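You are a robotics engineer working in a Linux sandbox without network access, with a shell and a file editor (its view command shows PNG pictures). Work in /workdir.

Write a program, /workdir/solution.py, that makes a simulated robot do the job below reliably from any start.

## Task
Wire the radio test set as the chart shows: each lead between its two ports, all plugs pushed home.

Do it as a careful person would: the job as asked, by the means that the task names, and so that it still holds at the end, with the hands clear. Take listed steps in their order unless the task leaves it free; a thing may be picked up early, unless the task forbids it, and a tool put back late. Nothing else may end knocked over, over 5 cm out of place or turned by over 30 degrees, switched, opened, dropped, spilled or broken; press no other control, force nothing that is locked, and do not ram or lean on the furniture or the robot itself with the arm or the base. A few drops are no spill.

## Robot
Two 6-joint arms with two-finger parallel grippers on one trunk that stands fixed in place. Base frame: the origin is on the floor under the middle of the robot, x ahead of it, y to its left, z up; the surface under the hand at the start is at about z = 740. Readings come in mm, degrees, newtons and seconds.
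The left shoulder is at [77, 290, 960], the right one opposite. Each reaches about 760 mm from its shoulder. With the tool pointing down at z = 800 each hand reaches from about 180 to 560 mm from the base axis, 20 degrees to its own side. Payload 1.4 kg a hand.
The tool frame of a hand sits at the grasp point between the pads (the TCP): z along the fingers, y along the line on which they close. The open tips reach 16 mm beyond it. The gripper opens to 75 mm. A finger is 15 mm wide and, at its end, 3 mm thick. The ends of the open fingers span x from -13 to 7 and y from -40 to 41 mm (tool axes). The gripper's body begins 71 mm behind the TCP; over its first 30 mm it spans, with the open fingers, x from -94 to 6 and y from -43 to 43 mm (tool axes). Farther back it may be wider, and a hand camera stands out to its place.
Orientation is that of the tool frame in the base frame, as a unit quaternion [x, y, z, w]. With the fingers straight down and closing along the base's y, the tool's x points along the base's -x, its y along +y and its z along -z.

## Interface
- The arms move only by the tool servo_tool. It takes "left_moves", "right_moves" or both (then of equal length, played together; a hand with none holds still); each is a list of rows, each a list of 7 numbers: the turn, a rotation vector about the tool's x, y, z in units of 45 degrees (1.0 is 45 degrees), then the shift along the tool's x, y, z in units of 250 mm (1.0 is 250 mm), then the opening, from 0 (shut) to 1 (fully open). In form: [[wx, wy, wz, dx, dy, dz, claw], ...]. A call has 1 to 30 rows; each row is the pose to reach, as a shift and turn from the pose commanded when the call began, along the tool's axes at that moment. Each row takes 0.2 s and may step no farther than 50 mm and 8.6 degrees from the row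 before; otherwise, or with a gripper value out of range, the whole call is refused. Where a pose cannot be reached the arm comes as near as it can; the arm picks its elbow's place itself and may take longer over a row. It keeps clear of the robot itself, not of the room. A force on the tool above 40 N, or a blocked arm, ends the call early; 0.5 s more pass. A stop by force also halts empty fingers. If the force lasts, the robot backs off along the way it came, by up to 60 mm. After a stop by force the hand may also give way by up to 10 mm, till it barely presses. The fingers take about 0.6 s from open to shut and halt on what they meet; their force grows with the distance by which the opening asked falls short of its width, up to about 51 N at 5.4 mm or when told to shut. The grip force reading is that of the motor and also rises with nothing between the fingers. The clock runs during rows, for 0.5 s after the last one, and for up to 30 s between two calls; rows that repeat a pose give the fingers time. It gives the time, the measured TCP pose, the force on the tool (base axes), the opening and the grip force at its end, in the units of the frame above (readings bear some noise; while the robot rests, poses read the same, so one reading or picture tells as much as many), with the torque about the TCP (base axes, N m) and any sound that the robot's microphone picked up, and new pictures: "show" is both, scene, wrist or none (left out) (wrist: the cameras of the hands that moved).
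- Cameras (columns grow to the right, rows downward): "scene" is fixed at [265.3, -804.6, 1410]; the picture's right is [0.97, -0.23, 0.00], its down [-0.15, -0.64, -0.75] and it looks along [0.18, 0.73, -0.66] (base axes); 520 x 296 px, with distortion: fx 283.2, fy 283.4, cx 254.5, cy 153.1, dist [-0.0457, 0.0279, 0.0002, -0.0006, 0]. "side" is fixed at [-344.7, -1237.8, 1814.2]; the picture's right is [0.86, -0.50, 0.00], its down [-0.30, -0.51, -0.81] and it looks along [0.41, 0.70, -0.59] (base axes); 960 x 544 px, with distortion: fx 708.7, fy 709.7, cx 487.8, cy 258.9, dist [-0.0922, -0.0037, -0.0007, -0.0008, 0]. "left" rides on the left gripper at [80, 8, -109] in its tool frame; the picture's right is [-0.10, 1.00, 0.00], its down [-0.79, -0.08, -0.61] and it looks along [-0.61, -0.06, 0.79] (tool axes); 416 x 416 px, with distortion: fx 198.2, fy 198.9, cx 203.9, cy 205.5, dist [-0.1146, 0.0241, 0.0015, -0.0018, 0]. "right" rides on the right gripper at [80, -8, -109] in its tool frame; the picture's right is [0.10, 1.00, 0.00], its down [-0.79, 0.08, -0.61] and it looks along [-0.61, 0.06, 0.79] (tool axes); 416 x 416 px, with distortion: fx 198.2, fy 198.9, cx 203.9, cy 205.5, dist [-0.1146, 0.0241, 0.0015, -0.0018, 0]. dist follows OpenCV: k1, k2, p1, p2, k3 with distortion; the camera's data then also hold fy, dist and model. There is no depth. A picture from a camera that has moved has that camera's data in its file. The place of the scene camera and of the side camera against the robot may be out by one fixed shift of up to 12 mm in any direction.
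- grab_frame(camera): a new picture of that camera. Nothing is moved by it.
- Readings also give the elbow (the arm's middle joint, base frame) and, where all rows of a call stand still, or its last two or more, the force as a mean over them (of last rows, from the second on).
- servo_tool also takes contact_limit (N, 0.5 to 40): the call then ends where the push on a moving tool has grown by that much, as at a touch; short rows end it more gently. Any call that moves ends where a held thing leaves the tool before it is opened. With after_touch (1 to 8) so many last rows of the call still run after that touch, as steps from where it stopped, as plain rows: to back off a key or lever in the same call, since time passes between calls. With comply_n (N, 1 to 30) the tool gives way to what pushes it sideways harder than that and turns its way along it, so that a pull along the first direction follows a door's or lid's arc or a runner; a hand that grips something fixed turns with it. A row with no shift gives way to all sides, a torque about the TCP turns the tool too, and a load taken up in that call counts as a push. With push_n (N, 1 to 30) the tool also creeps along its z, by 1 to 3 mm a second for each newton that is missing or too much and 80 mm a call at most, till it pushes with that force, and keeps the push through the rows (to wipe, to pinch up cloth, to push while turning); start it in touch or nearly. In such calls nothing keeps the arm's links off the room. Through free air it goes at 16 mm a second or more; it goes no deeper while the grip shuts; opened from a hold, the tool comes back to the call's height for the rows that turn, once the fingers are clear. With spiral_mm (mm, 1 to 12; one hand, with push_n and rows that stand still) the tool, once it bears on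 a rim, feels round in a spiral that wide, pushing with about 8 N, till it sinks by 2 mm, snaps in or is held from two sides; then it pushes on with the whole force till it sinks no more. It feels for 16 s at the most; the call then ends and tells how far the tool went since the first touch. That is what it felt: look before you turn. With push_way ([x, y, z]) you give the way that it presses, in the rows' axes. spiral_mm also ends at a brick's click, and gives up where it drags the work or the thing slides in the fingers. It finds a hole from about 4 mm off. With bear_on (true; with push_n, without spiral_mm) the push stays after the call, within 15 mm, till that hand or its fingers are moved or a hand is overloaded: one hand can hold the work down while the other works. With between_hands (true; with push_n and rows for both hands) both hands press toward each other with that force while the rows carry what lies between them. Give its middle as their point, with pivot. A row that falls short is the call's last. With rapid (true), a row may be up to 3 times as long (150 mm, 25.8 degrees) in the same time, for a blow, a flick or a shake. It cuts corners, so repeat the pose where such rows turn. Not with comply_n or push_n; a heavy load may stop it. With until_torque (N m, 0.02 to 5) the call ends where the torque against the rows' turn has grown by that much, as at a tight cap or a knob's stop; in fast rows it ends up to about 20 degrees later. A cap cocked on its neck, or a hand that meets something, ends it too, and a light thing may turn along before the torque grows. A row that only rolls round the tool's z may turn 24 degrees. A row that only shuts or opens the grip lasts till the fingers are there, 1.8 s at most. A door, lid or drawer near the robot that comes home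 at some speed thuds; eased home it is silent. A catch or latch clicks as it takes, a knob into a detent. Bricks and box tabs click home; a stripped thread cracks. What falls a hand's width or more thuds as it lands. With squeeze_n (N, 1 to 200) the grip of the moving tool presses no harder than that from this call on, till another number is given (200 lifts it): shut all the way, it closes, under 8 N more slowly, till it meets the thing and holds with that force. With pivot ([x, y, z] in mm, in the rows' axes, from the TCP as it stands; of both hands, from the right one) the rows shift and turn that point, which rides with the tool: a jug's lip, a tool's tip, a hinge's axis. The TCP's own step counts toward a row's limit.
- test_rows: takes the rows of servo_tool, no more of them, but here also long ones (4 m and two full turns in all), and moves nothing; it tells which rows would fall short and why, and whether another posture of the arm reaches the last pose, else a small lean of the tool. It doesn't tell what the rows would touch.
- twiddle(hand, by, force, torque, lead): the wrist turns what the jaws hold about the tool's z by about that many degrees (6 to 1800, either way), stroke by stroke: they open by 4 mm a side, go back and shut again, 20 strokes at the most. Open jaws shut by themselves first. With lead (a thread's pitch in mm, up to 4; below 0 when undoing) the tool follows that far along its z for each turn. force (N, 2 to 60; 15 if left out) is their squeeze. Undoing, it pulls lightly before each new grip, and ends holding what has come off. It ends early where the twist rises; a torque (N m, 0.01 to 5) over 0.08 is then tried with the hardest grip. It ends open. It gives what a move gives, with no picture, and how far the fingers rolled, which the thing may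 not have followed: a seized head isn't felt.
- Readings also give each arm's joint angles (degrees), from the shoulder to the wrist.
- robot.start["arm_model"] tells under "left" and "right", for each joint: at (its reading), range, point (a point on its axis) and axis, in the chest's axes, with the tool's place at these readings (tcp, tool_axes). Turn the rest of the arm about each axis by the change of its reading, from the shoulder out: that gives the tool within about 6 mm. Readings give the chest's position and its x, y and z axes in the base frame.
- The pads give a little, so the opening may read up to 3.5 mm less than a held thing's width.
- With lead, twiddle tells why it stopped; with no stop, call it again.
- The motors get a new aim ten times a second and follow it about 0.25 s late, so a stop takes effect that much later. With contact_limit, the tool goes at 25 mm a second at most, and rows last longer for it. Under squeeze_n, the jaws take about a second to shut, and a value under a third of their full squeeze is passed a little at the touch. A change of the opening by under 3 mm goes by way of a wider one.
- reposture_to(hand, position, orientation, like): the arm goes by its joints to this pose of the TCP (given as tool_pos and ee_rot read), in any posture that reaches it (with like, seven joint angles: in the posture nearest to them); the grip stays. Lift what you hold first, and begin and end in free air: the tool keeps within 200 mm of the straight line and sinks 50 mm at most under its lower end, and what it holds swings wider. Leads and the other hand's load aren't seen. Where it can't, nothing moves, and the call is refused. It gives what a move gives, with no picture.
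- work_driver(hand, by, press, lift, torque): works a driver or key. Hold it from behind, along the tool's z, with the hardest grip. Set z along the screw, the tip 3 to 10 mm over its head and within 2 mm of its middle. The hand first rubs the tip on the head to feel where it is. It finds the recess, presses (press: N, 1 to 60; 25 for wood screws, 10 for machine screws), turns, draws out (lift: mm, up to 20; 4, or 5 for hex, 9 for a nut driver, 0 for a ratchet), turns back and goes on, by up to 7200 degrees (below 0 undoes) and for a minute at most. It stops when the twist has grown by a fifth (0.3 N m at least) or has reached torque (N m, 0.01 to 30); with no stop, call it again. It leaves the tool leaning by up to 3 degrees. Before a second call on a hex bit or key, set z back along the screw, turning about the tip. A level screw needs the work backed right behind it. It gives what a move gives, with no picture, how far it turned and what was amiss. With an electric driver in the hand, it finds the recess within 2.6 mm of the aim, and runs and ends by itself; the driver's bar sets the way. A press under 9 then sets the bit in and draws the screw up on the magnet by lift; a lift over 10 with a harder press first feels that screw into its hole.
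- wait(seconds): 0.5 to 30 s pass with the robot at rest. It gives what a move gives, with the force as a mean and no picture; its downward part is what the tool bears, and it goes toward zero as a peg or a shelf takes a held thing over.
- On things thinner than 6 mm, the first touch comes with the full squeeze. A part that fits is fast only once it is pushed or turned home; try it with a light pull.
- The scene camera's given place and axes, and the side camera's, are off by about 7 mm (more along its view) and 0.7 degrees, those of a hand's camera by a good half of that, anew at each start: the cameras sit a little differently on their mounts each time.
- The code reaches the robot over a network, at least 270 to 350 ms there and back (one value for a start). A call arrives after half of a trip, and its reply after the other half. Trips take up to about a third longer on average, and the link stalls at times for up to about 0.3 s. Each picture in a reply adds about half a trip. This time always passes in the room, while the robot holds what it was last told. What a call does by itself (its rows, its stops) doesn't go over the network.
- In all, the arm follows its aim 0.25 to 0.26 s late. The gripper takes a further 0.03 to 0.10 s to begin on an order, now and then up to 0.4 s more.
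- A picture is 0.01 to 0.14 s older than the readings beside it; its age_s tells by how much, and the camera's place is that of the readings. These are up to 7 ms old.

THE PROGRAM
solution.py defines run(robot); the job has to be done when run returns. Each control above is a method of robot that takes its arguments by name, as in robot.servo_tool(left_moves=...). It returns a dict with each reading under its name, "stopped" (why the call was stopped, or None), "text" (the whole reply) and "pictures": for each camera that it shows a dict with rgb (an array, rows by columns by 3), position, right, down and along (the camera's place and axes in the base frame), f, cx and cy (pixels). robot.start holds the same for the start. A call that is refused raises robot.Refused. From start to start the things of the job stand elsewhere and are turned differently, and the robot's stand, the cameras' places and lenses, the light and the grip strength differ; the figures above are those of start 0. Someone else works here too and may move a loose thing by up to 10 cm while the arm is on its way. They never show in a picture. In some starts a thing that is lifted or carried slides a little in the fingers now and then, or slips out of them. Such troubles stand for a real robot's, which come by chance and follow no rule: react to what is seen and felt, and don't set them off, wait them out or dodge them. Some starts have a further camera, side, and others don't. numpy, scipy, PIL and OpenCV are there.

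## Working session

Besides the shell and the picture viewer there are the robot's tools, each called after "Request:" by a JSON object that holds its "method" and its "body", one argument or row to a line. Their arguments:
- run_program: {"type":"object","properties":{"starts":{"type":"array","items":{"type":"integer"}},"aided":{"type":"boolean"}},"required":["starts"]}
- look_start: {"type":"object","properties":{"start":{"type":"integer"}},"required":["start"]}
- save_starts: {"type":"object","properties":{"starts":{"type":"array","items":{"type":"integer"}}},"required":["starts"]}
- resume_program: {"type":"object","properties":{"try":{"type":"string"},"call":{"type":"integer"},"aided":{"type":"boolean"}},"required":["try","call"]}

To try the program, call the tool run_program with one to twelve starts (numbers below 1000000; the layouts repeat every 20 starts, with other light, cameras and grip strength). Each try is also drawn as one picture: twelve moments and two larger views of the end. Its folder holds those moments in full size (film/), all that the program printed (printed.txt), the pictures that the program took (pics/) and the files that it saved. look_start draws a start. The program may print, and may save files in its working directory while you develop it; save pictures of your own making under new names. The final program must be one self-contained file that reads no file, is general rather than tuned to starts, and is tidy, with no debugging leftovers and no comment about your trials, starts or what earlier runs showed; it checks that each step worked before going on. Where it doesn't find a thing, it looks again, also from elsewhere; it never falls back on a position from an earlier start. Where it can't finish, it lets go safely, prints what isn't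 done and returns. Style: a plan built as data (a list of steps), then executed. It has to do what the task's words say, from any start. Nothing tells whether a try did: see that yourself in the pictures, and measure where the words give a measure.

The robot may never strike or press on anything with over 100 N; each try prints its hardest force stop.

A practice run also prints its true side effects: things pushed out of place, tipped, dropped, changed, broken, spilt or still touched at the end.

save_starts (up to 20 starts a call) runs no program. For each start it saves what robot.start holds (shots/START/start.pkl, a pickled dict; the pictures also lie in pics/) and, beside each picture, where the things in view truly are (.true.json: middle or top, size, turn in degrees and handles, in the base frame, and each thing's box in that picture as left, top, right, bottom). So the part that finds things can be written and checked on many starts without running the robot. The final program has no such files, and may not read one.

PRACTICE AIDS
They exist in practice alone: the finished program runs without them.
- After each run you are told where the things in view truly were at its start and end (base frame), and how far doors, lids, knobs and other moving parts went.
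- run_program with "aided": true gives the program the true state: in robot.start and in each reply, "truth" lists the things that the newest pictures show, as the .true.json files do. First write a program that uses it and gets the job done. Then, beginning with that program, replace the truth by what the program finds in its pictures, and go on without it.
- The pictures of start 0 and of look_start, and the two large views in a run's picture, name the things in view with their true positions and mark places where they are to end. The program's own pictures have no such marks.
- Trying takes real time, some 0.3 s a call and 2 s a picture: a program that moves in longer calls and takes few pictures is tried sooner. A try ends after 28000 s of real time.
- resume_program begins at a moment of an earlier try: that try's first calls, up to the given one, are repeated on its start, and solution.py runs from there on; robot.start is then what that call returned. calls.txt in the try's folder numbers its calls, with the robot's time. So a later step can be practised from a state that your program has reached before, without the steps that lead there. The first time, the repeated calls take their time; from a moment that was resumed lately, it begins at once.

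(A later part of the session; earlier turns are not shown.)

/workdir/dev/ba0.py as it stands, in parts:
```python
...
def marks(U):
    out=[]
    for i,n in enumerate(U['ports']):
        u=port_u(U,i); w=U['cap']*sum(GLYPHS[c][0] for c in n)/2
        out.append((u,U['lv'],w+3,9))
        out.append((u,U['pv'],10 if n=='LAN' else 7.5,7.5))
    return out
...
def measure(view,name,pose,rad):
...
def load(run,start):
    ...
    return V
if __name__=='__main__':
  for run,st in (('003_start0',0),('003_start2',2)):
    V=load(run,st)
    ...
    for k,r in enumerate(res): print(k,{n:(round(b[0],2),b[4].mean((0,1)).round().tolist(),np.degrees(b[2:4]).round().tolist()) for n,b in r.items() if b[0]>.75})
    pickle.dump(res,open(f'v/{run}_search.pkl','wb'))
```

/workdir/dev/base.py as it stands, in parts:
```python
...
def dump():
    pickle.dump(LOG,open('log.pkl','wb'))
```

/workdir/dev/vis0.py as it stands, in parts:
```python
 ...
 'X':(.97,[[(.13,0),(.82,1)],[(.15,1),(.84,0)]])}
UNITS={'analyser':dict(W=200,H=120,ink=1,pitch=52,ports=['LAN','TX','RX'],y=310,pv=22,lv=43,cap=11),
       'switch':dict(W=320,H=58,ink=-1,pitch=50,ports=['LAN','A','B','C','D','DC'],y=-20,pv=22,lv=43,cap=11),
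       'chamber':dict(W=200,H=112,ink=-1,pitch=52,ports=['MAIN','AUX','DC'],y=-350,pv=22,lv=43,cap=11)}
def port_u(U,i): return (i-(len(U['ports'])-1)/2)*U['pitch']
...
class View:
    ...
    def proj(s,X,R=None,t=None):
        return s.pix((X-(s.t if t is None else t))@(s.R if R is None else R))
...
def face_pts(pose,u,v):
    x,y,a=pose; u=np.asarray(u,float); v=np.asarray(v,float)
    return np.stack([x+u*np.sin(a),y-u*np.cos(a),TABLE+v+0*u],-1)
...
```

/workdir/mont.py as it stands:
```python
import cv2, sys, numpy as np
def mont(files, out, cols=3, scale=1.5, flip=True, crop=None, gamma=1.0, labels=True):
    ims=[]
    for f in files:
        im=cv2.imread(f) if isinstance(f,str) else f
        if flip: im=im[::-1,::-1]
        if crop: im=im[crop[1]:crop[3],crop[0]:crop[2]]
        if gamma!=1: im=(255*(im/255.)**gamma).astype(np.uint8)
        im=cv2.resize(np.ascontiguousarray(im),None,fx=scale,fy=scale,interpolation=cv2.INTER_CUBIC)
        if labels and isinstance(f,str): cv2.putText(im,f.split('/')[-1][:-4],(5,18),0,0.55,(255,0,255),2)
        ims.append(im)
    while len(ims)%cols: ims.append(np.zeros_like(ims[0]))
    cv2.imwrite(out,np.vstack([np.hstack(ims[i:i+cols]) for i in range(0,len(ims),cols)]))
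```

```bash
cd /workdir; cat > dev/ba1.py <<'EOF'
import sys; sys.path.insert(0,'dev')
from ba0 import *
np.set_printoptions(precision=2,suppress=True,linewidth=200)
NAMES=list(UNITS)
def basis(v):
    """columns: twist (dt of camera, w) per parameter; sigmas"""
    cols=[];sig=[];nm=[]
    def rot(a,p): return np.r_[np.cross(a,v.t0-p),a]
    for j,(a,p) in enumerate(v.tw): cols.append(rot(a,p)); sig.append(np.radians(1.5)); nm.append(f'q{j}')
    for j in (1,2,3,4):
        a,p=v.tw[j]; w=v.tp-v.tR[:,2]*150-v.tR[:,0]*45
        if j==1: w=(w+v.tw[2][1]+v.tw[3][1])/3
        if j==2: w=(w+v.tw[3][1])/2
        tau=np.cross(w-p,[0,0,-1])@a/300
        cols.append(rot(a,p)*tau); sig.append(np.radians(1.5)); nm.append(f'g{j}')
    for i in range(3): cols.append(np.r_[v.tR[:,i],0,0,0]); sig.append(4); nm.append(f'mt{i}')
    for i in range(3): cols.append(rot(v.tR[:,i],v.tp)); sig.append(np.radians(3)); nm.append(f'mr{i}')
    for i in range(3): cols.append(np.r_[np.eye(3)[i],0,0,0]); sig.append(2); nm.append(f'bt{i}')
    for i in range(3): cols.append(rot(np.eye(3)[i],v.tp)); sig.append(np.radians(2)); nm.append(f'br{i}')
    return np.array(cols).T,np.array(sig),nm
def apply(v,d): return Rot.from_rotvec(d[3:]).as_matrix()@v.R0,v.t0+d[:3]
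def solve(V,poses,pix=.3,free=(.5,.15),geo=False):
    for v in V: v.B,sig,nm=basis(v)
    n=len(sig); NL=sum(2*len(U['ports']) for U in UNITS.values()); off=dict(zip(NAMES,[0,6,18]))
    fs=np.r_[[free[0]]*3,[np.radians(free[1])]*3]
    def unpack(x): return dict(left=x[:n]*sig,right=x[n:2*n]*sig),{k:np.array(poses[k])+x[2*n+3*i:2*n+3*i+3]*[1,1,.01] for i,k in enumerate(NAMES)},x[2*n+9:2*n+9+2*NL].reshape(-1,2)
    N=2*n+9+2*NL
    def res(v,x,e):
        cal,P,g=unpack(x); R,t=apply(v,v.B@cal[v.side]+e*fs)
        X=np.array([face_pts(P[o[0]],*(o[4]+(g[off[o[0]]+o[1]] if o[1]>=0 else 0))) for o in v.obs])
        return (v.proj(X,R,t)-np.array([o[2] for o in v.obs])).ravel()/pix
    x=np.zeros(N); E=np.zeros((len(V),6)); pr=np.r_[np.ones(2*n),[1e-4]*9,[(1/4. if geo else 1e6)]*(2*NL)]
    for it in range(4):
        H=np.diag(pr); b=-pr*x; keep=[]
        for i,v in enumerate(V):
            if not v.obs: keep.append(None); continue
            r=res(v,x,E[i]); J=np.zeros((len(r),N+6))
            idx=list(range(n) if v.side=='left' else range(n,2*n))+list(range(2*n,2*n+9))+[2*n+9+2*(off[o[0]]+o[1])+k for o in v.obs if o[1]>=0 for k in (0,1)]
            for k in idx:
                y=x.copy(); y[k]+=1e-3; J[:,k]=(res(v,y,E[i])-r)*1e3
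            for k in range(6):
                y=E[i].copy(); y[k]+=1e-3; J[:,N+k]=(res(v,x,y)-r)*1e3
            w=1/np.sqrt(1+(np.repeat(np.linalg.norm(r.reshape(-1,2),axis=1),2)/(3 if it else 1e3))**2); J*=w[:,None]; r=r*w
            A=J.T@J; g=-J.T@r; D=np.linalg.inv(A[N:,N:]+np.eye(6)); ge=g[N:]-E[i]
            H+=A[:N,:N]-A[:N,N:]@D@A[N:,:N]; b+=g[:N]-A[:N,N:]@D@ge; keep.append((D,ge,A[N:,:N]))
        dx=np.linalg.solve(H,b); x+=dx
        for i,k in enumerate(keep):
            if k: E[i]+=k[0]@(k[1]-k[2]@dx)
    cal,P,g=unpack(x); allr=[]
    for i,v in enumerate(V):
        v.d6=v.B@cal[v.side]+E[i]*fs; v.R,v.t=apply(v,v.d6); v.E=E[i]*fs
        if v.obs: v.res=res(v,x,E[i]).reshape(-1,2)*pix; allr+=list(v.res)
    print('n',len(allr),'rms',np.sqrt(np.mean(np.square(allr),0)),'med',np.median(np.abs(allr),0),'E rms',np.sqrt(np.mean(E**2,0))*np.r_[[free[0]]*3,[free[1]]*3])
    return cal,P,g,nm,np.sqrt(np.diag(np.linalg.inv(H)))[:2*n]*np.r_[sig,sig]
def remeasure(V,P,rad):
    for v in V:
        v.obs=[o+(np.array(marks(UNITS[o[0]])[o[1]][:2]),) for k in NAMES for o in measure(v,k,P[k],rad)]
def process(run,st):
    V=load(run,st); S=pickle.load(open(f'v/{run}_search.pkl','rb')); c={k:[] for k in NAMES}
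    for v,r in zip(V,S):
        v.obs=[]
        for k,b in r.items():
            if b[0]>.82:
                X=b[4]; h,w=X.shape[:2]; c[k].append([*X.mean((0,1))[:2],b[2]])
                for j in (w//4,3*w//4):
                    v.obs.append((k,-1,v.proj(X[5,j]),1,np.array([2*j+1-w,43.])))
    P={k:np.median(c[k],0) for k in NAMES}
    cal,P,g,nm,sd=solve(V,P,2.)
    for rad in (7,5,4,3):
        remeasure(V,P,rad); cal,P,g,nm,sd=solve(V,P,.25,geo=True)
    print({k:(p*[1,1,57.3]).round(1).tolist() for k,p in P.items()})
    print(g.T)
    for i,k in enumerate(nm):
        f=1 if k[1]=='t' else 57.3
        print(k,f"{cal['left'][i]*f:6.2f} +-{sd[i]*f:4.2f} {cal['right'][i]*f:6.2f} +-{sd[i+len(nm)]*f:4.2f}")
    return V,P,g
if __name__=='__main__':
  for run,st in (('003_start0',0),('003_start2',2)):
    V,P,g=process(run,st)
    for v in V[::3]:
        R,t=v.R,v.t; tcp=R@v.R0.T@(v.tp-v.t0)+t
        print(v.side,v.q,len(v.obs),'tcp',tcp-v.tp,'rot',np.degrees(v.d6[3:]),'E',v.E*np.r_[1,1,1,[57.3]*3])
    pickle.dump((V,P,g),open(f'v/{run}_ba.pkl','wb'))
EOF
time python3 dev/ba1.py
```

```text
n 62 rms [1.43 2.82] med [0.7  0.56] E rms [0.04 0.08 0.05 0.02 0.02 0.02]
n 466 rms [0.08 0.07] med [0.05 0.04] E rms [0.46 0.4  0.29 0.05 0.09 0.14]
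n 475 rms [0.08 0.07] med [0.05 0.04] E rms [0.48 0.4  0.29 0.05 0.09 0.14]
n 406 rms [0.08 0.07] med [0.05 0.04] E rms [0.44 0.38 0.27 0.04 0.09 0.14]
n 214 rms [0.09 0.08] med [0.07 0.05] E rms [0.28 0.31 0.19 0.04 0.07 0.14]
{'analyser': [483.0, 278.0, -1.2], 'switch': [475.3, -40.9, -1.4], 'chamber': [467.7, -362.0, -1.5]}
[[-1.94 -2.41 -0.08 -0.    2.28  2.16  0.    0.   -2.25 -2.17 -0.75 -0.4   1.    1.57  3.    0.    0.    0.    0.   -2.92 -0.61 -0.34  1.89  1.98]
 [ 0.61 -1.58 -0.13 -1.51 -0.05 -1.81  0.    0.    1.42 -0.55  0.98 -0.35  1.14 -0.18  1.35  0.    0.    0.    0.    0.39  2.1   0.6   2.53  1.01]]
q0   1.14 +-0.32  -1.11 +-0.31
q1  -0.46 +-0.49   0.78 +-0.44
q2   1.10 +-0.35  -0.47 +-0.40
q3  -4.25 +-0.19   0.50 +-0.22
q4  -1.99 +-0.25   1.42 +-0.18
q5  -0.12 +-1.30   0.64 +-1.30
g1   0.56 +-0.24  -0.15 +-0.23
g2   0.64 +-0.21   1.08 +-0.37
g3   2.19 +-0.79   1.59 +-0.80
g4  -0.29 +-1.47   0.05 +-1.46
mt0  -9.16 +-0.68  -3.70 +-0.67
mt1   2.60 +-1.31   0.76 +-1.26
mt2   8.95 +-1.03  10.47 +-0.87
mr0  -0.65 +-0.27   0.01 +-0.18
mr1  -0.58 +-0.21   0.47 +-0.21
mr2  -0.83 +-1.30   1.77 +-1.31
bt0  -0.53 +-1.97   0.54 +-1.97
bt1   1.18 +-1.58  -1.18 +-1.58
bt2  -0.76 +-1.60  -5.19 +-1.51
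br0   0.25 +-0.16  -0.05 +-0.17
br1  -0.80 +-0.32  -1.39 +-0.36
br2   0.33 +-0.27   0.34 +-0.27
left [ -4.2 -11.7   0.  127.3  45.2  87.7  -0.4] 8 tcp [ 19.49  -5.74 -10.84] rot [-1.06 -3.96 -0.57] E [-0.23  0.14 -0.12 -0.03  0.11 -0.01]
left [25.  29.8  0.  91.9 67.4 88.3  7.1] 4 tcp [ 10.71 -13.12 -21.38] rot [-2.12 -3.27  0.12] E [ 0.3  -0.07 -0.08  0.01 -0.09  0.01]
left [ 47.2  30.    0.  116.5  -3.1 118.4  41. ] 3 tcp [ 5.91 -9.23 -2.89] rot [-2.53 -1.72 -0.81] E [ 0.41  0.37  0.11  0.01 -0.07  0.17]
left [55.1 63.8  0.  22.9 83.1 98.1 35.3] 0 tcp [  4.75 -19.05 -16.19] rot [-2.44 -1.17 -0.33] E [0. 0. 0. 0. 0. 0.]
left [ 43.8  27.3   0.  112.1  14.4 115.1  49.6] 7 tcp [  6.54 -10.17  -7.18] rot [-2.52 -1.66 -0.93] E [ 0.14 -0.61 -0.28 -0.06  0.07 -0.24]
left [ 14.7  24.1   0.  147.6 -55.8  81.2  -3.6] 4 tcp [  6.45 -14.81  10.29] rot [-1.79 -3.27 -1.8 ] E [-0.25 -0.15  0.12 -0.03 -0.04 -0.09]
left [-13.4  11.    0.  127.3  22.5  71.8 -21.1] 4 tcp [ 19.3  -10.04  -7.52] rot [-0.76 -4.23 -0.53] E [ 0.   -0.04  0.07  0.05 -0.03 -0.05]
left [ 33.   30.8   0.  149.1 -60.8 112.3  22.3] 7 tcp [ 7.13 -7.99  8.61] rot [-2.23 -2.72 -1.37] E [ 0.17  0.74 -0.23  0.04  0.03  0.2 ]
right [ 11.4   5.2   0.  153.7 -17.4 113.7  22.3] 1 tcp [  4.11 -15.3  -15.19] rot [ 0.23 -0.17 -3.54] E [-0.16 -0.27 -0.12 -0.01  0.05 -0.12]
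right [ 33.    5.9   0.  114.7  44.7 102.1  33.3] 9 tcp [  7.19 -12.82 -19.59] rot [-1.29 -0.2  -3.64] E [-0.36 -0.17 -0.01  0.08  0.1  -0.21]
right [ 48.9  29.6   0.  111.3   3.5 115.9  30. ] 7 tcp [ 13.92 -13.88 -17.63] rot [-0.63 -0.33 -3.5 ] E [-0.04 -0.47 -0.15 -0.02  0.05 -0.13]
right [ 43.9  31.3   0.  108.5  16.  116.3  41.8] 5 tcp [ 12.12 -14.32 -16.88] rot [-0.73 -0.87 -3.17] E [-0.09  0.52  0.35 -0.   -0.09  0.17]
right [16.4 25.1  0.  92.9 70.7 87.4 26. ] 8 tcp [  1.62 -10.98 -20.28] rot [-2.15  0.05 -2.83] E [-0.02  0.14  0.04 -0.03 -0.03  0.13]
right [ -8.    0.8   0.  134.6  25.6  82.2 -30.4] 6 tcp [ -0.96  -5.92 -19.19] rot [-0.59  1.12 -3.48] E [ 0.25  0.45 -0.09 -0.08 -0.03  0.05]
right [ -9.3  10.6   0.  107.4  56.4  86.1  -2.6] 8 tcp [ -1.69  -9.28 -19.66] rot [-0.85  1.07 -3.36] E [-0.38 -0.51  0.33  0.03  0.01 -0.08]
n 56 rms [1.01 0.92] med [0.61 0.42] E rms [0.03 0.04 0.04 0.02 0.02 0.03]
n 457 rms [0.1  0.23] med [0.05 0.04] E rms [0.39 0.4  0.32 0.16 0.16 0.15]
n 497 rms [0.09 0.09] med [0.05 0.04] E rms [0.53 0.43 0.33 0.18 0.16 0.14]
n 423 rms [0.1  0.09] med [0.05 0.05] E rms [0.51 0.39 0.33 0.17 0.16 0.14]
n 370 rms [0.1  0.09] med [0.05 0.05] E rms [0.48 0.38 0.32 0.17 0.16 0.14]
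{'analyser': [516.8, 127.6, -1.5], 'switch': [507.8, -190.3, -1.6], 'chamber': [498.8, -507.8, -1.5]}
[[-2.57 -2.49 -0.09  0.12  2.44  2.59  0.    0.   -2.54 -2.33 -0.96 -0.64  0.47  1.01  2.34  2.65  0.    0.   -2.6  -2.37 -0.06  0.18  2.34  2.51]
 [-0.39 -1.69 -0.15 -1.36  0.05 -1.17  0.    0.    0.91 -0.45  0.86 -0.27  1.08 -0.12  1.2   0.07  0.    0.    1.93  0.76  2.17  0.95  2.3   1.16]]
q0   1.49 +-0.31  -1.55 +-0.32
q1   1.28 +-0.46   0.09 +-0.36
q2   0.89 +-0.35   0.28 +-0.33
q3  -1.76 +-0.20   2.71 +-0.21
q4  -1.50 +-0.20   0.22 +-0.14
q5  -0.62 +-1.30   0.58 +-1.30
g1  -0.90 +-0.22   0.21 +-0.19
g2   0.65 +-0.22   1.17 +-0.35
g3   2.23 +-0.83   2.26 +-0.72
g4   0.27 +-1.47   0.89 +-1.42
mt0   1.00 +-0.75   4.42 +-0.68
mt1   1.66 +-1.27   2.63 +-1.20
mt2  -1.28 +-1.10  -6.18 +-0.79
mr0   0.23 +-0.23   0.08 +-0.14
mr1  -0.71 +-0.19   0.20 +-0.17
mr2   3.04 +-1.31   0.41 +-1.30
bt0  -0.96 +-1.96   0.96 +-1.96
bt1  -1.50 +-1.56   1.50 +-1.56
bt2  -1.42 +-1.62  -6.44 +-1.47
br0  -0.14 +-0.16  -0.16 +-0.14
br1  -1.01 +-0.32  -1.40 +-0.30
br2   0.36 +-0.28   0.05 +-0.23
left [ -4.3 -11.4   0.  127.1  45.2  87.4  -1.4] 6 tcp [ -3.83 -10.04 -10.19] rot [-0.6  -1.11 -5.09] E [ 0.02  0.27  0.06  0.   -0.04  0.04]
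left [24.7 30.1  0.  91.6 67.3 88.5  6.6] 6 tcp [-7.27 -9.23 -8.75] rot [-2.25 -0.81 -4.28] E [ 0.15  0.2  -0.33  0.24  0.07  0.2 ]
left [ 47.1  29.    0.  116.8  -2.3 118.5  41. ] 12 tcp [-15.47  -7.25 -10.91] rot [ 1.77 -0.74 -4.48] E [ 1.13  0.27 -0.23 -0.04  0.    0.23]
left [55.5 62.9  0.  24.3 82.1 98.3 35.4] 10 tcp [-13.19 -13.85  -4.89] rot [-1.63 -1.31 -5.19] E [ 1.11 -1.2   0.39 -0.94 -0.59 -0.16]
left [ 43.9  27.2   0.  112.5  13.8 114.9  49.3] 10 tcp [-16.38  -9.39 -11.18] rot [ 1.32 -0.26 -5.03] E [-0.19 -0.27 -0.41  0.08  0.19 -0.18]
left [ 14.5  24.7   0.  147.4 -56.1  81.1  -3.6] 6 tcp [-13.31 -11.09  -8.61] rot [ 2.05 -2.14 -4.21] E [-0.14  0.33  0.02  0.03 -0.01  0.06]
left [-13.5  11.3   0.  126.9  23.1  71.9 -21.2] 3 tcp [ -4.76 -12.57  -8.27] rot [-0.68 -2.39 -4.93] E [ 0.04 -0.14  0.11 -0.02 -0.05 -0.04]
left [ 33.   30.8   0.  148.7 -60.4 112.4  22.2] 10 tcp [-13.85  -9.32  -9.78] rot [ 2.83 -1.01 -4.12] E [ 0.43 -0.06 -0.68  0.15  0.26  0.06]
right [ 11.5   5.1   0.  153.6 -17.5 113.9  22.3] 13 tcp [-23.38  -5.87 -16.73] rot [-0.47  2.72 -2.5 ] E [-0.03 -0.17 -0.08  0.05  0.04 -0.09]
right [ 32.7   5.4   0.  115.2  44.6 101.9  32.9] 16 tcp [-17.7  -13.38 -10.17] rot [-2.3   2.41 -2.63] E [-0.49  0.02  0.16  0.15  0.07 -0.1 ]
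right [ 48.7  29.4   0.  112.3   2.3 115.7  30. ] 7 tcp [-11.21 -22.05 -19.18] rot [-3.11  1.87 -2.57] E [ 0.15 -0.45 -0.28 -0.    0.09 -0.17]
right [ 43.8  31.1   0.  109.1  15.6 116.3  41.4] 14 tcp [-13.51 -17.84 -13.76] rot [-2.8   1.64 -2.28] E [-0.28  0.35  0.44  0.04 -0.16  0.16]
right [16.2 25.3  0.  92.5 70.9 87.7 25.9] 9 tcp [-15.    -7.46  -0.92] rot [-1.75  2.61 -2.32] E [ 0.03  0.09  0.11 -0.03 -0.07  0.12]
right [ -8.2   0.8   0.  134.1  26.2  82.1 -30.7] 7 tcp [-27.35  -2.83 -10.62] rot [ 0.35  3.07 -2.42] E [ 0.33  0.26 -0.01 -0.08 -0.07  0.12]
right [ -9.7  10.5   0.  107.   57.   86.   -2.8] 6 tcp [-23.91  -0.67  -5.01] rot [ 0.43  3.11 -2.6 ] E [-0.46 -0.1   0.46  0.04 -0.01 -0.1 ]
real	0m32.147s
user	0m32.730s
sys	0m0.582s
```

```bash
cd /workdir; python3 -c "
from mont import *
p='runs/002_start0/pics/'
def crop(n,x,y,r=32):
    im=cv2.imread(p+n+'.png')[::-1,::-1]; x=int(x/1.5);y=int(y/1.5); im=cv2.copyMakeBorder(np.ascontiguousarray(im),r,r,r,r,0); return im[y:y+2*r,x:x+2*r]
mont([crop('018_right',350,440),crop('018_right',360,365),crop('003_left',375,475),crop('011_right',400,440),crop('010_right',283,365),crop('005_left',160,415),crop('017_left',248,360),crop('017_left',103,430),crop('011_right',243,358),crop('009_right',358,350),crop('013_right',445,415),crop('013_right',130,415)],'v/a.png',cols=4,scale=7,flip=False,gamma=.8)
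"
```

```text
(no output)
```

View /workdir/v/a.png

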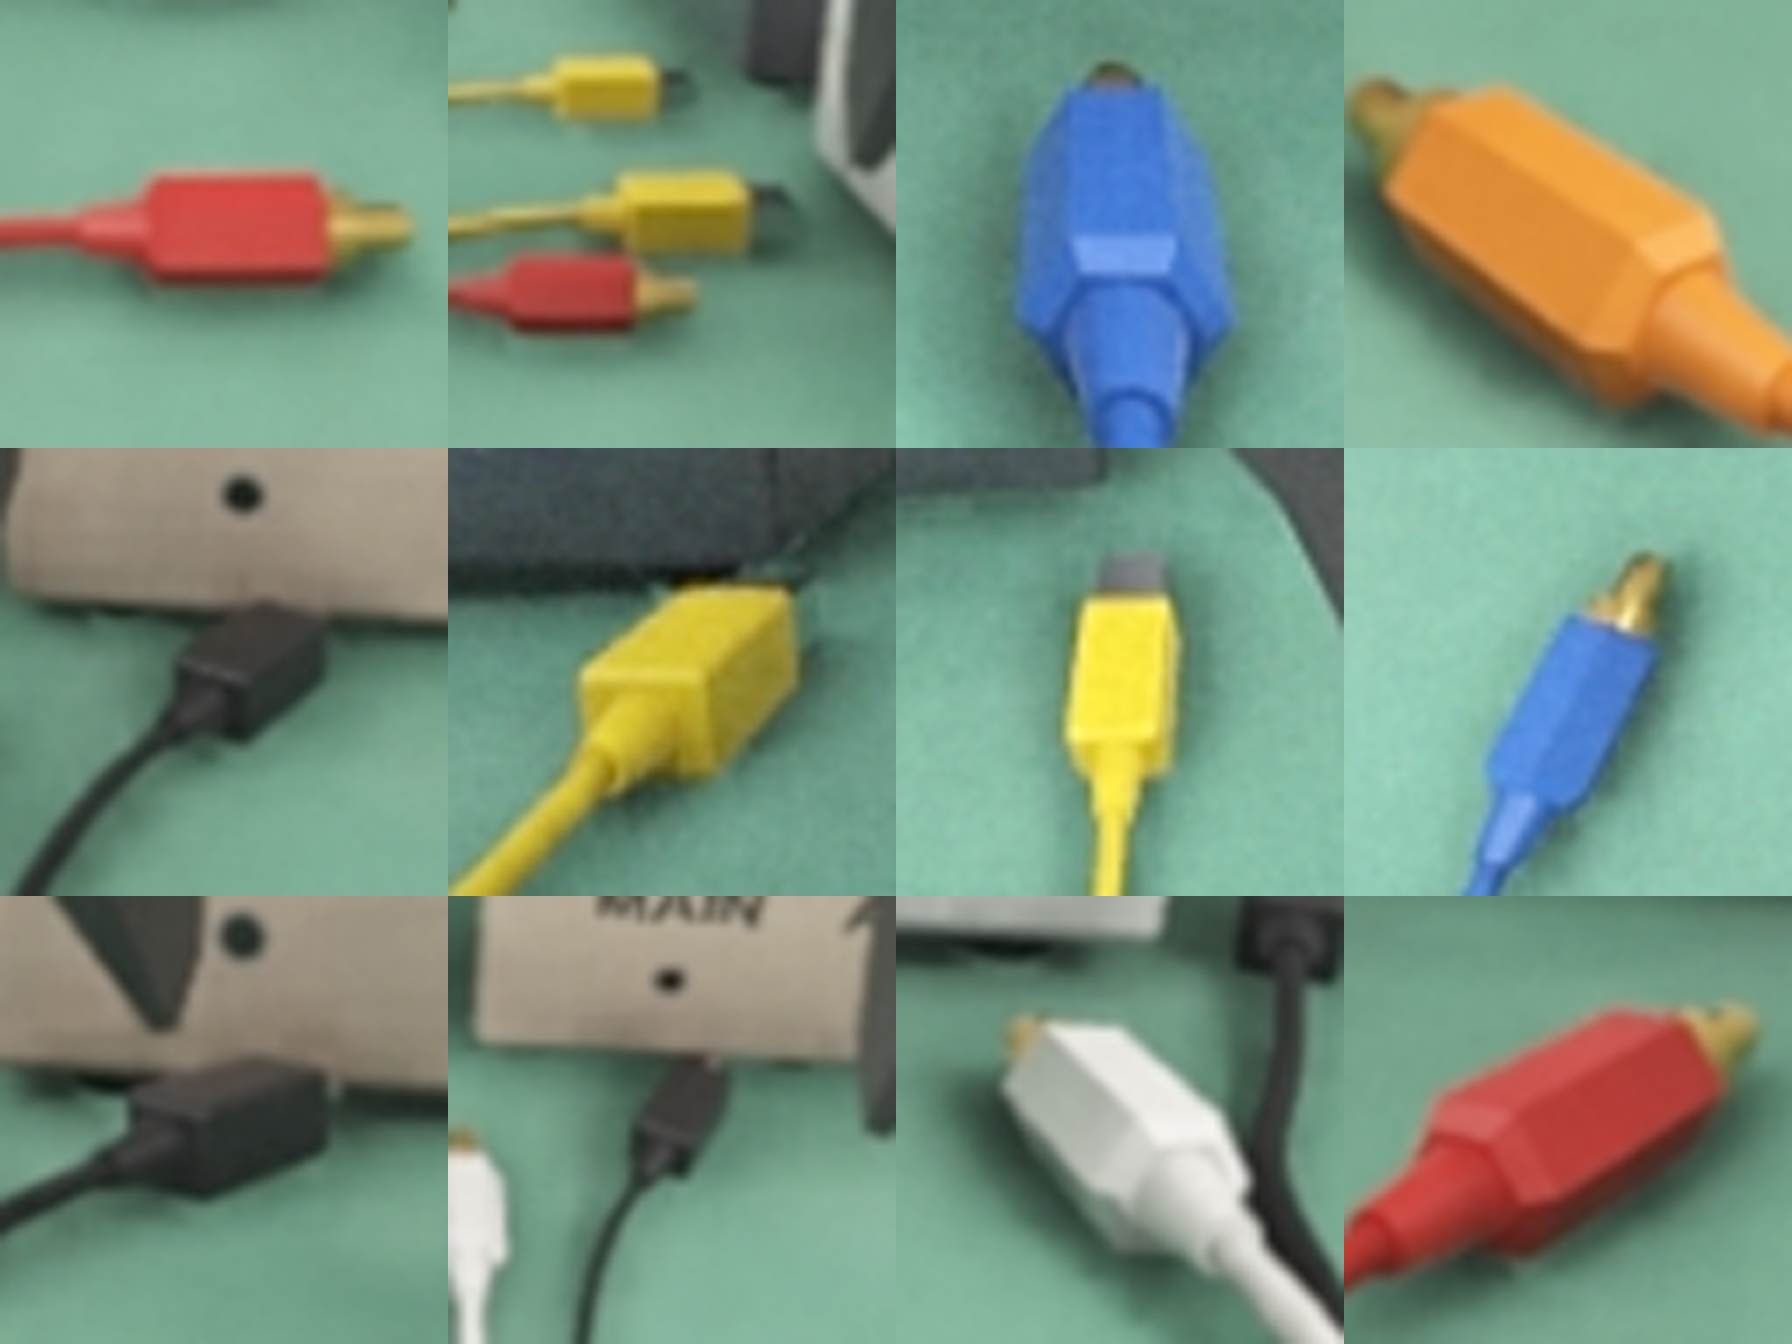

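```bash
cd /workdir; cat > dev/col0.py <<'EOF'
import json, cv2, numpy as np
from collections import defaultdict
D=defaultdict(list); tiles=[]
for s in range(20):
    for c in ('left','right'):
        im=cv2.imread(f'shots/{s}/pics/000_{c}.png')[...,::-1].astype(float)
        top=im[30:170].reshape(-1,3); m=top[(top[:,1]>top[:,0]*1.15)]; mat=np.median(m,0)
        noise=np.median(np.abs(im[60:100,180:230,1]-cv2.blur(im[60:100,180:230,1],(5,5))))
        D['mat'].append(np.r_[mat,noise])
        for t in json.load(open(f'shots/{s}/pics/000_{c}.true.json'))['things']:
            if 'plug' in t['name'] and 'box' in t:
                l,tp,r,b=t['box']; x,y=(l+r)//2,(tp+b)//2-2
                if 10<x<405 and 10<y<168: D[t['name']].append(np.r_[im[y-1:y+2,x-1:x+2].mean((0,1)),mat])
np.set_printoptions(precision=2,suppress=True,linewidth=200)
print(np.array(D['mat']).round(1).T)
for k,v in D.items():
    if k!='mat':
        v=np.array(v); print(k,len(v)); print(np.percentile(v[:,:3],[5,50,95],axis=0).round().tolist(), np.percentile(v[:,:3]/v[:,3:],[5,50,95],axis=0).round(2).tolist())
ims=[cv2.imread(f'shots/{s}/pics/000_right.png')[::-1,::-1][180:] for s in range(20)]
cv2.imwrite('v/a.png',np.vstack([np.hstack(ims[i:i+4]) for i in range(0,20,4)]))
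EOF
python3 dev/col0.py
```

```text
[[125.  114.  111.  110.  125.  113.  136.  118.   92.   90.  108.  100.   74.   88.  128.  103.   72.   99.  128.  118.  119.  116.  105.  115.  106.  102.  121.   99.  109.  116.   97.  106.
  127.  120.  102.  119.  108.  110.  114.  112. ]
 [189.  167.  158.  159.  179.  163.  194.  174.  139.  140.  160.  148.  123.  133.5 188.  154.  114.  143.  176.  172.  161.  167.  152.  169.  158.  149.  177.  150.  161.  171.  144.  155.
  178.  162.  146.  176.  158.  167.  164.  157. ]
 [163.  140.  130.  130.  153.  141.  170.  147.  122.  125.  128.  116.  110.  117.  161.  136.   94.  115.  148.  152.  134.  143.  124.  148.  140.  128.  151.  129.  140.  148.  125.  131.
  152.  134.  120.  154.  133.  142.  138.  138. ]
 [  1.9   0.6   0.9   1.6   0.5   1.4   1.7   1.7   0.8   0.6   0.8   1.6   1.4   1.4   0.7   1.    0.8   0.8   2.    0.8   1.1   0.8   0.6   0.9   0.9   1.7   0.8   1.4   1.2   1.7   0.8   1.1
    0.6   0.9   0.8   1.8   1.    0.6   1.2   0.6]]
red plug 18
[[166.0, 47.0, 39.0], [189.0, 53.0, 47.0], [226.0, 65.0, 60.0]] [[1.54, 0.29, 0.3], [1.72, 0.32, 0.34], [1.88, 0.37, 0.4]]
blue plug 28
[[40.0, 76.0, 143.0], [53.0, 98.0, 177.0], [68.0, 116.0, 208.0]] [[0.4, 0.51, 1.12], [0.48, 0.61, 1.27], [0.57, 0.67, 1.41]]
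orange plug 26
[[175.0, 96.0, 32.0], [202.0, 122.0, 46.0], [229.0, 144.0, 59.0]] [[1.69, 0.64, 0.26], [1.83, 0.76, 0.34], [2.23, 0.93, 0.42]]
white plug 20
[[187.0, 193.0, 189.0], [220.0, 228.0, 225.0], [243.0, 244.0, 242.0]] [[1.86, 1.28, 1.48], [2.02, 1.38, 1.59], [2.4, 1.61, 1.85]]
yellow plug 18
[[184.0, 163.0, 32.0], [206.0, 183.0, 42.0], [228.0, 210.0, 53.0]] [[1.86, 1.14, 0.27], [2.02, 1.23, 0.34], [2.62, 1.47, 0.43]]
```

View /workdir/v/a.png

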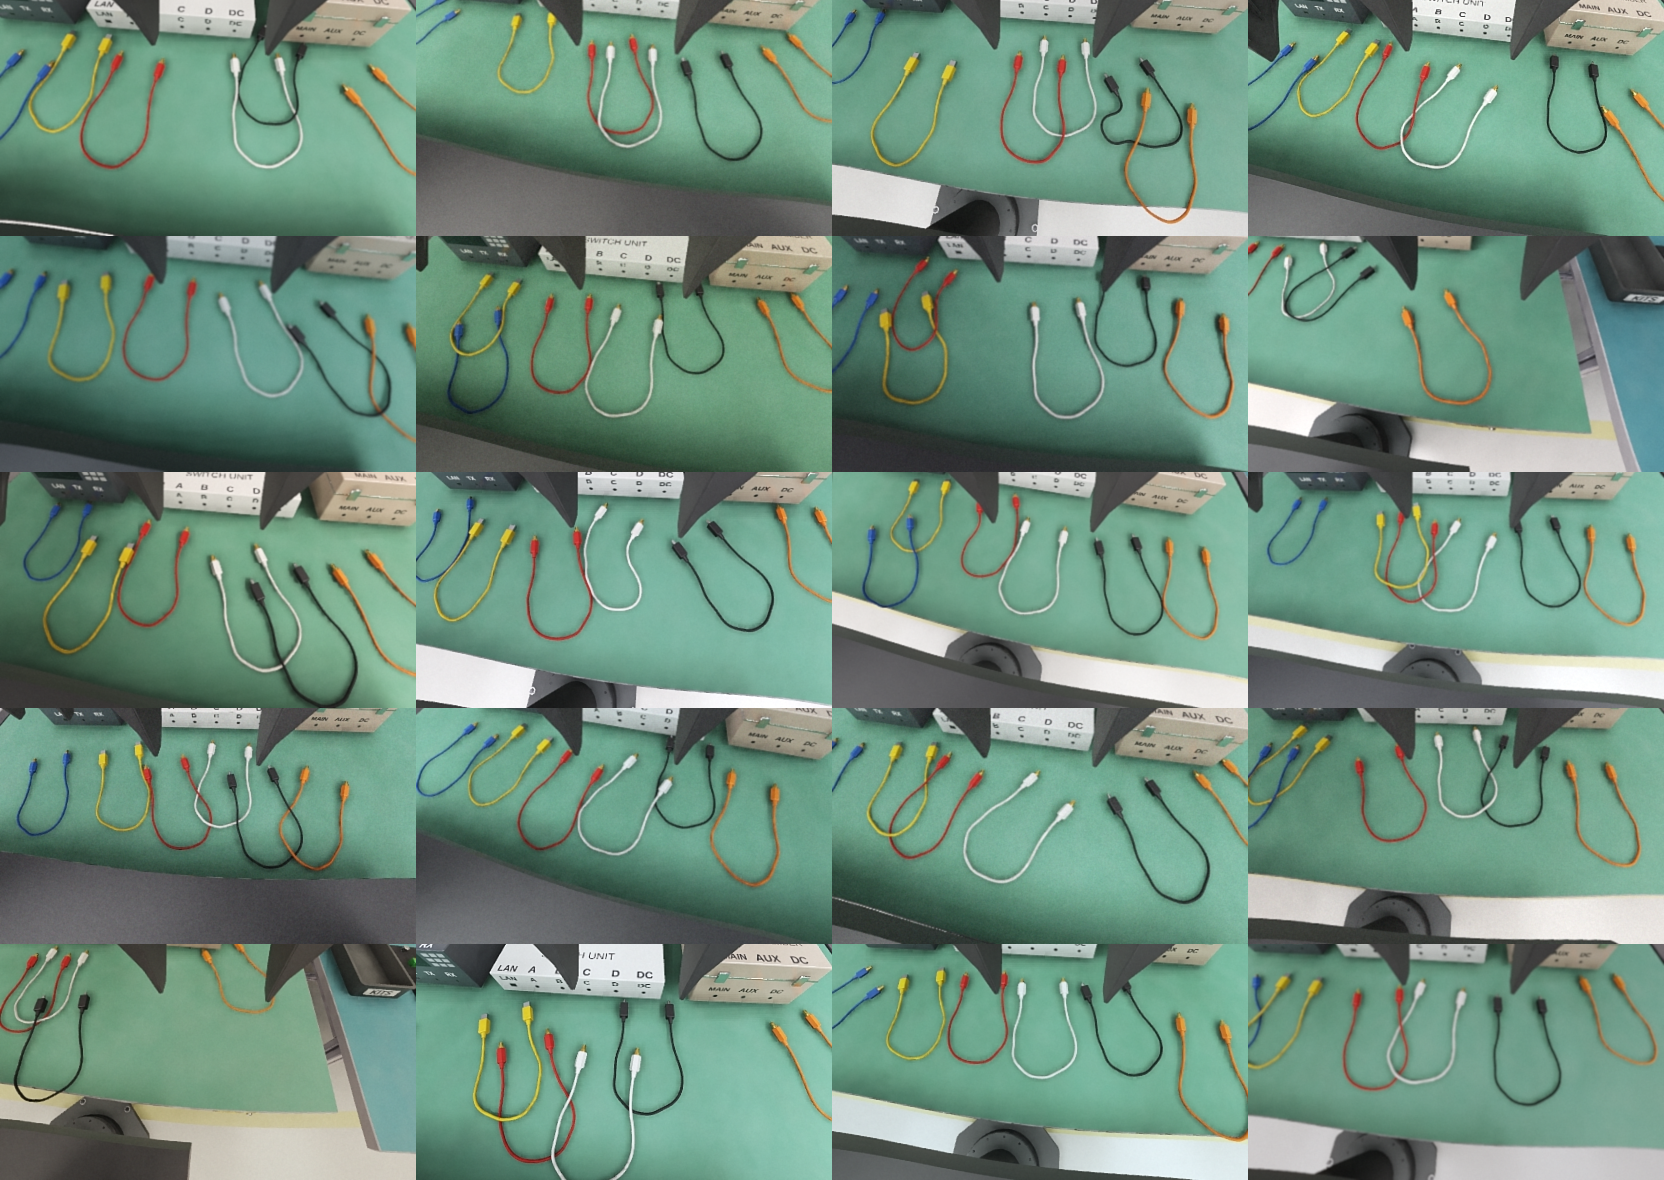

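```bash
cd /workdir; sed -i "s/ink=1,pitch=52/ink=1,pitch=55/; s/ink=-1,pitch=50/ink=-1,pitch=52/; s/ink=-1,pitch=52,ports=\['MAIN'/ink=-1,pitch=55,ports=['MAIN'/; s/lv=43,cap=11/lv=44.3,cap=11.4/g; s/W=320/W=330/; s/W=200/W=210/g" dev/vis0.py; grep -n "pitch=" dev/vis0.py
cat > dev/plug0.py <<'EOF'
import sys; sys.path.insert(0,'dev')
from ba1 import *
import json,glob
def ring(x,ry,rz=None,n=12,ph=0):
    t=np.arange(n)*2*np.pi/n+ph; rz=ry if rz is None else rz
    return np.c_[np.full(n,x),ry*np.cos(t),rz*np.sin(t)]
def box(x,w,h): return np.array([[x,a*w/2,b*h/2] for a in (-1,1) for b in (-1,1)])
DIM={'hex':dict(f=13,r=-13,R=8.08,ch=2.,R2=5.5,b0=4.5,b1=3,bl=10,cr=5,cl=2,pr=3,pl=12),
     'yellow':dict(f=13,r=-13,w=16,h=14,ch=1.,b0=4.5,b1=3,bl=10,pw=12,ph=8,pl=15),
     'black':dict(f=13,r=-13,w=14,h=14,ch=1.,b0=4.5,b1=3,bl=10,pr=2.75,pl=12)}
def parts(kind,D=None):
    d=D or DIM[kind]
    if kind=='hex':
        P=[np.vstack([ring(d['f'],d['R'],n=6),ring(d['r']+d['ch'],d['R'],n=6),ring(d['r'],d['R2'],n=6)]),
           np.vstack([ring(d['f'],d['cr']),ring(d['f']+d['cl'],d['cr'])]),np.vstack([ring(d['f'],d['pr']),ring(d['f']+d['pl'],d['pr'])])]
    else:
        c=d['ch']; P=[np.vstack([box(d['f'],d['w'],d['h']),box(d['r']+c,d['w'],d['h']),box(d['r'],d['w']-2*c,d['h']-2*c)])]
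        P.append(np.vstack([box(d['f'],d['pw'],d['ph']),box(d['f']+d['pl'],d['pw'],d['ph'])]) if kind=='yellow' else np.vstack([ring(d['f'],d['pr']),ring(d['f']+d['pl'],d['pr'])]))
    P.append(np.vstack([ring(d['r'],d['b0']),ring(d['r']-d['bl'],d['b1'])]))
    P.append(np.vstack([ring(d['r']-d['bl'],3.),ring(d['r']-d['bl']-10,3.5)]))
    return P
def outline(view,R,t,P):
    hulls=[]
    for V in P:
        p=view.proj(V@R.T+t); i=cv2.convexHull(p.astype(np.float32),returnPoints=False).ravel()
        e=np.roll(p[i],-1,0)-p[i]; L=np.linalg.norm(e,axis=1); n=np.c_[e[:,1],-e[:,0]]/np.maximum(L,1e-6)[:,None]
        n*=np.sign(((p[i]-p.mean(0))*n).sum()); hulls.append((i,p[i],L,n))
    out=[]
    for k,(i,p,L,n) in enumerate(hulls[:-1]):
        s=np.r_[0,np.cumsum(L)]; a=np.arange(.5,s[-1],1.); j=np.searchsorted(s,a)-1; w=(a-s[j])/L[j]
        q=p[j]+(np.roll(p,-1,0)[j]-p[j])*w[:,None]; ok=np.ones(len(q),bool)
        for m,(_,p2,_,n2) in enumerate(hulls):
            if m!=k: ok&=((q[:,None]+n[j][:,None]*1.-p2)*n2).sum(-1).max(1)>.3
        out+=[(k,i[a],i[(a+1)%len(i)],b,n[a]) for a,b in zip(j[ok],w[ok])]
    return out
def opts(o,P): return np.array([P[k][a]*(1-w)+P[k][b]*w for k,a,b,w,_ in o])
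def edges(img,q,n,rad=3):
    s=np.arange(-rad-1.5,rad+1.51,.5)
    I=cv2.remap(img,(q[:,None]+n[:,None]*s[:,None]).astype(np.float32),None,cv2.INTER_LINEAR)
    g=np.linalg.norm(I[:,4:]-I[:,:-4],axis=2); s=s[2:-2]; gw=g*np.exp(-.5*(s/(rad+.5))**2)
    i=np.clip(gw.argmax(1),1,len(s)-2); r=np.arange(len(q)); a,b,c=g[r,i-1],g[r,i],g[r,i+1]
    d=np.clip(.5*(a-c)/np.minimum(a-2*b+c,-1e-3),-1,1)
    return s[i]+.5*d,b
def Rz(a): return Rot.from_euler('z',a).as_matrix()
def truth(st):
    T={}
    for f in glob.glob(f'shots/{st}/pics/*.true.json'):
        for t in json.load(open(f))['things']:
            if 'plug' in t['name']:
                a=np.radians(t['yaw']+90); c=np.array(t['centre'])-Rz(a)[:,0]*(t['size'][2]/2-13)
                T[tuple(t['centre'])]=(t['name'].split()[0],c,a)
    return list(T.values())
REF=dict(red=(190,52,47),blue=(54,98,176),orange=(204,123,46),yellow=(220,197,46),white=(220,225,222),black=(50,52,52))
def cdist(img,c,lo=.6,hi=1.25):
    c=np.array(c,np.float32); s=np.clip(img@c/(c@c),lo,hi); return np.linalg.norm(img-s[...,None]*c,axis=-1)
def pmap(view,col):
    img=view.rgb.astype(np.float32); d=cdist(img,REF[col],*((.75,1.2) if col=='white' else (.6,1.25))); m=cdist(img,(112,162,138),.5,1.35)
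    return (m/(m+d+1e-3)*np.clip(1.5-d/60,0,1)).astype(np.float32)
def locate(view,col,c,a,rad):
    """2D shift of the plug's outline"""
    kind=col if col in DIM else 'hex'; P=parts(kind); R=Rz(a); p0=view.proj(c)
    if not (25<p0.min() and p0.max()<390) or p0[1]>200 and abs(p0[0]-208)<140: return
    dist=np.linalg.norm(c-view.t)
    if dist>300 or (c-view.t)@view.R[:,2]<40: return
    o=outline(view,R,c,P); q=view.proj(opts(o,P)@R.T+c); n=np.array([x[4] for x in o]); body=np.array([x[0]==0 for x in o])
    M=pmap(view,col); sh=np.stack(np.meshgrid(*[np.arange(-rad,rad+1.)]*2),-1).reshape(-1,1,2)
    f=lambda k:cv2.remap(M,(q[body]+k*n[body]+sh).astype(np.float32),None,cv2.INTER_LINEAR)
    sc=(f(-1.5)-f(1.5)).mean(1); s=sh[sc.argmax(),0].copy()
    if sc.max()<.5: return
    img=view.rgb.astype(np.float32)
    for it in range(3):
        d,g=edges(img,q+s,n,2); w=np.minimum(g/60,1)**2/(1+(d/.6)**2)
        s+=np.linalg.solve((n.T*w)@n,(n.T*w)@d)
    d,g=edges(img,q+s,n,2)
    return p0+s,(o,q+s+n*d[:,None],n,g,kind)
if __name__=='__main__':
  V,P,g=process('003_start0',0); T=truth(0); tiles=[]
  for v in V:
    for col,c,a in T:
        r=locate(v,col,c,a,16)
        if r and np.linalg.norm(c-v.t)<150:
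            o,q,n,gg,kind=r[1]; x,y=np.clip(r[0],30,385).astype(int)
            im=cv2.resize(v.rgb[y-30:y+30,x-30:x+30,::-1],None,fx=5,fy=5,interpolation=cv2.INTER_CUBIC)
            m=v.proj(opts(o,parts(kind))@Rz(a).T+c)+r[0]-v.proj(c)
            for p in m: cv2.circle(im,tuple(np.round((p-[x-30,y-30]+.5)*5-.5).astype(int).tolist()),1,(255,0,255),-1)
            tiles.append(im); print(col,r[0]-v.proj(c),np.linalg.norm(c-v.t).round())
  from mont import mont
  mont(tiles[:18],'v/a.png',cols=6,scale=1)
EOF
PYTHONPATH=. python3 dev/plug0.py | grep -v "^[qgmb][0-9tr]"
```

```text
20:UNITS={'analyser':dict(W=210,H=120,ink=1,pitch=55,ports=['LAN','TX','RX'],y=310,pv=22,lv=44.3,cap=11.4),
21:       'switch':dict(W=330,H=58,ink=-1,pitch=52,ports=['LAN','A','B','C','D','DC'],y=-20,pv=22,lv=44.3,cap=11.4),
22:       'chamber':dict(W=210,H=112,ink=-1,pitch=55,ports=['MAIN','AUX','DC'],y=-350,pv=22,lv=44.3,cap=11.4)}Traceback (most recent call last):
  File "/workdir/dev/plug0.py", line 2, in <module>
    from ba1 import *
  File "/workdir/dev/ba1.py", line 2, in <module>
    from ba0 import *
  File "/workdir/dev/ba0.py", line 2, in <module>
    from vis0 import *
  File "/workdir/dev/vis0.py", line 1, in <module>
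    import numpy as np, cv2, pickle
ModuleNotFoundError: No module named 'cv2'
```

View /workdir/v/a.png

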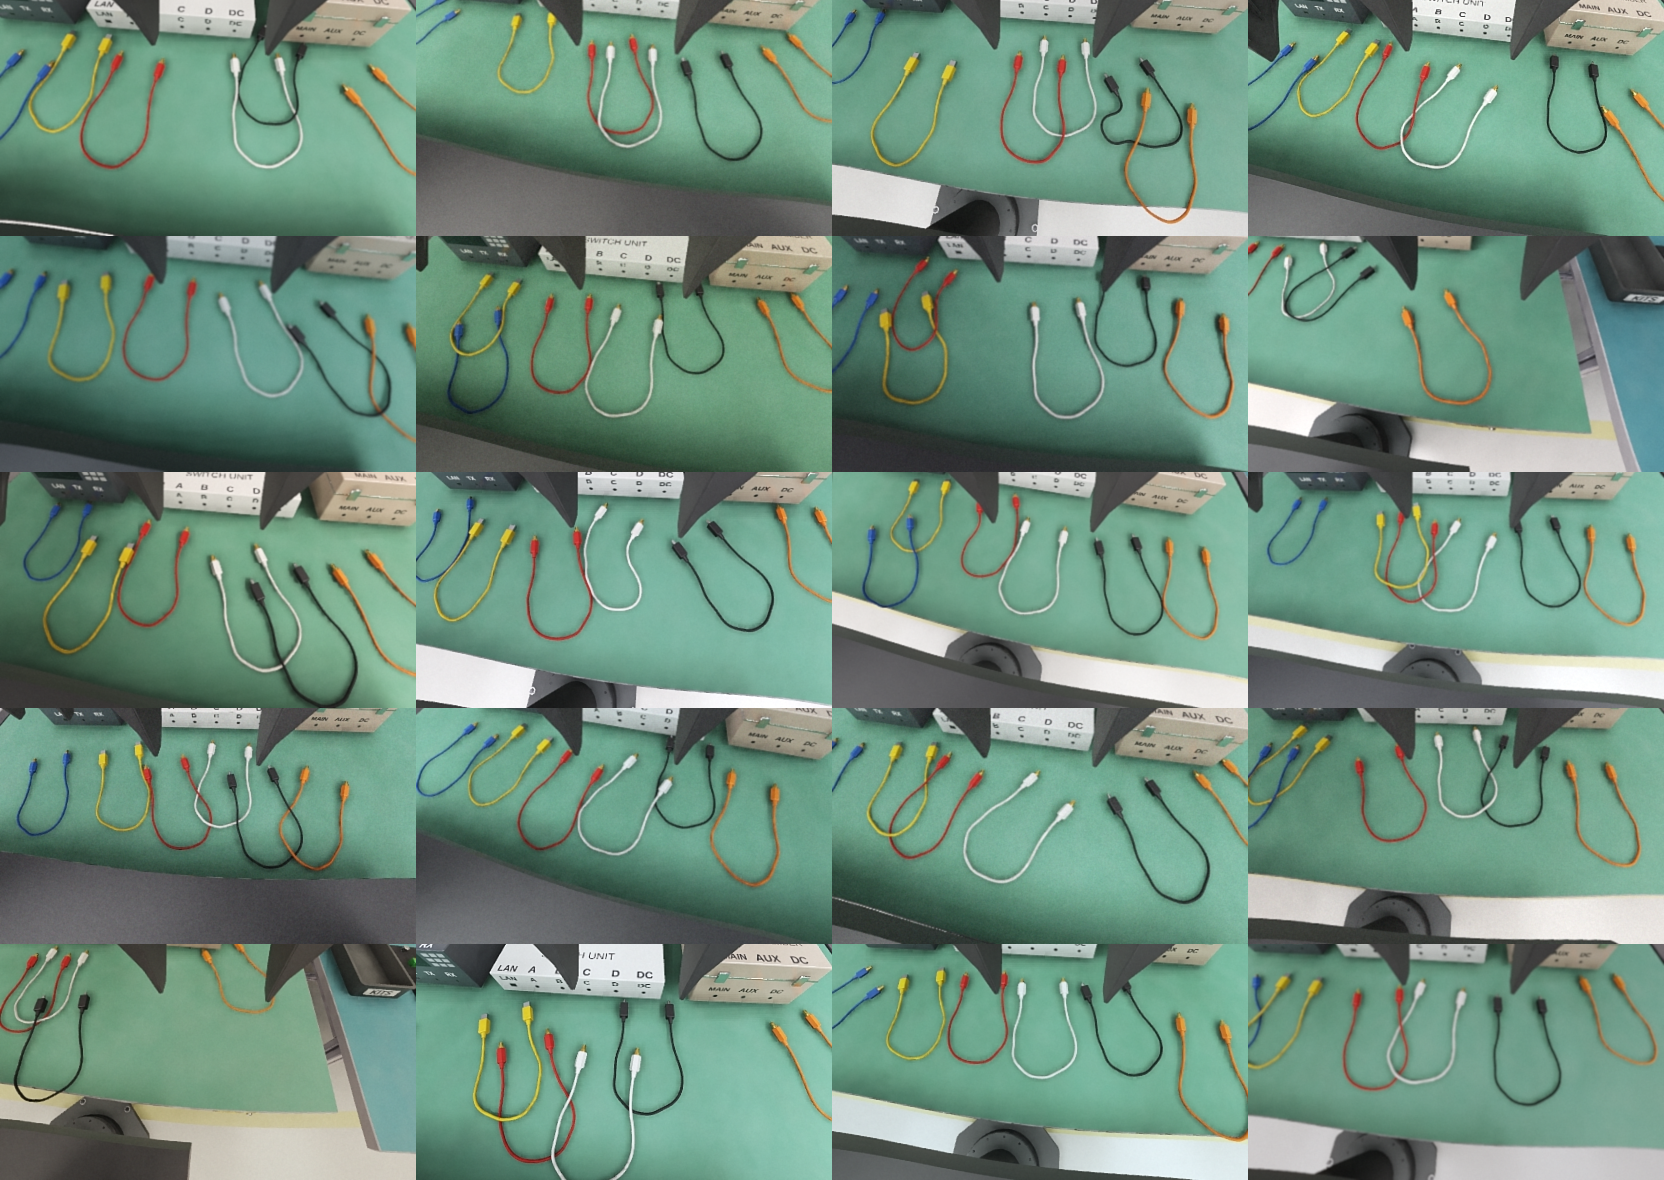

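```bash
cd /workdir; echo $PYTHONPATH; cp mont.py dev/; python3 dev/plug0.py | grep -v "^[qgmb][0-9tr]"
```

```text
n 62 rms [1.43 2.82] med [0.7  0.56] E rms [0.04 0.08 0.05 0.02 0.02 0.02]
n 463 rms [0.07 0.07] med [0.05 0.04] E rms [0.47 0.39 0.29 0.05 0.1  0.14]
n 510 rms [0.07 0.07] med [0.05 0.04] E rms [0.5  0.41 0.31 0.05 0.1  0.14]
n 509 rms [0.07 0.07] med [0.05 0.04] E rms [0.5  0.41 0.31 0.05 0.1  0.14]
n 510 rms [0.07 0.07] med [0.05 0.04] E rms [0.5  0.41 0.31 0.05 0.1  0.14]
{'analyser': [485.8, 277.6, -1.6], 'switch': [476.8, -42.5, -1.6], 'chamber': [468.0, -362.7, -1.5]}
[[-0.14  0.09 -0.07  0.07 -0.06  0.1  -0.2   0.04 -0.15  0.07 -0.17  0.15 -0.28  0.21 -0.14  0.21  0.02  0.25 -0.24  0.03 -0.12  0.14  0.    0.19]
 [-1.19 -1.27 -0.93 -1.02 -0.74 -0.73 -0.23 -0.26  0.22 -0.02  0.24  0.16  0.42  0.38  0.61  0.58  0.83  0.77  1.3   1.18  1.55  1.38  1.62  1.59]]
blue [-14.39   1.39] 143.0
red [-13.31 -11.45] 136.0
red [-13.97 -13.59] 137.0
red [-12.24 -10.84] 142.0
red [-14.47 -11.83] 136.0
```

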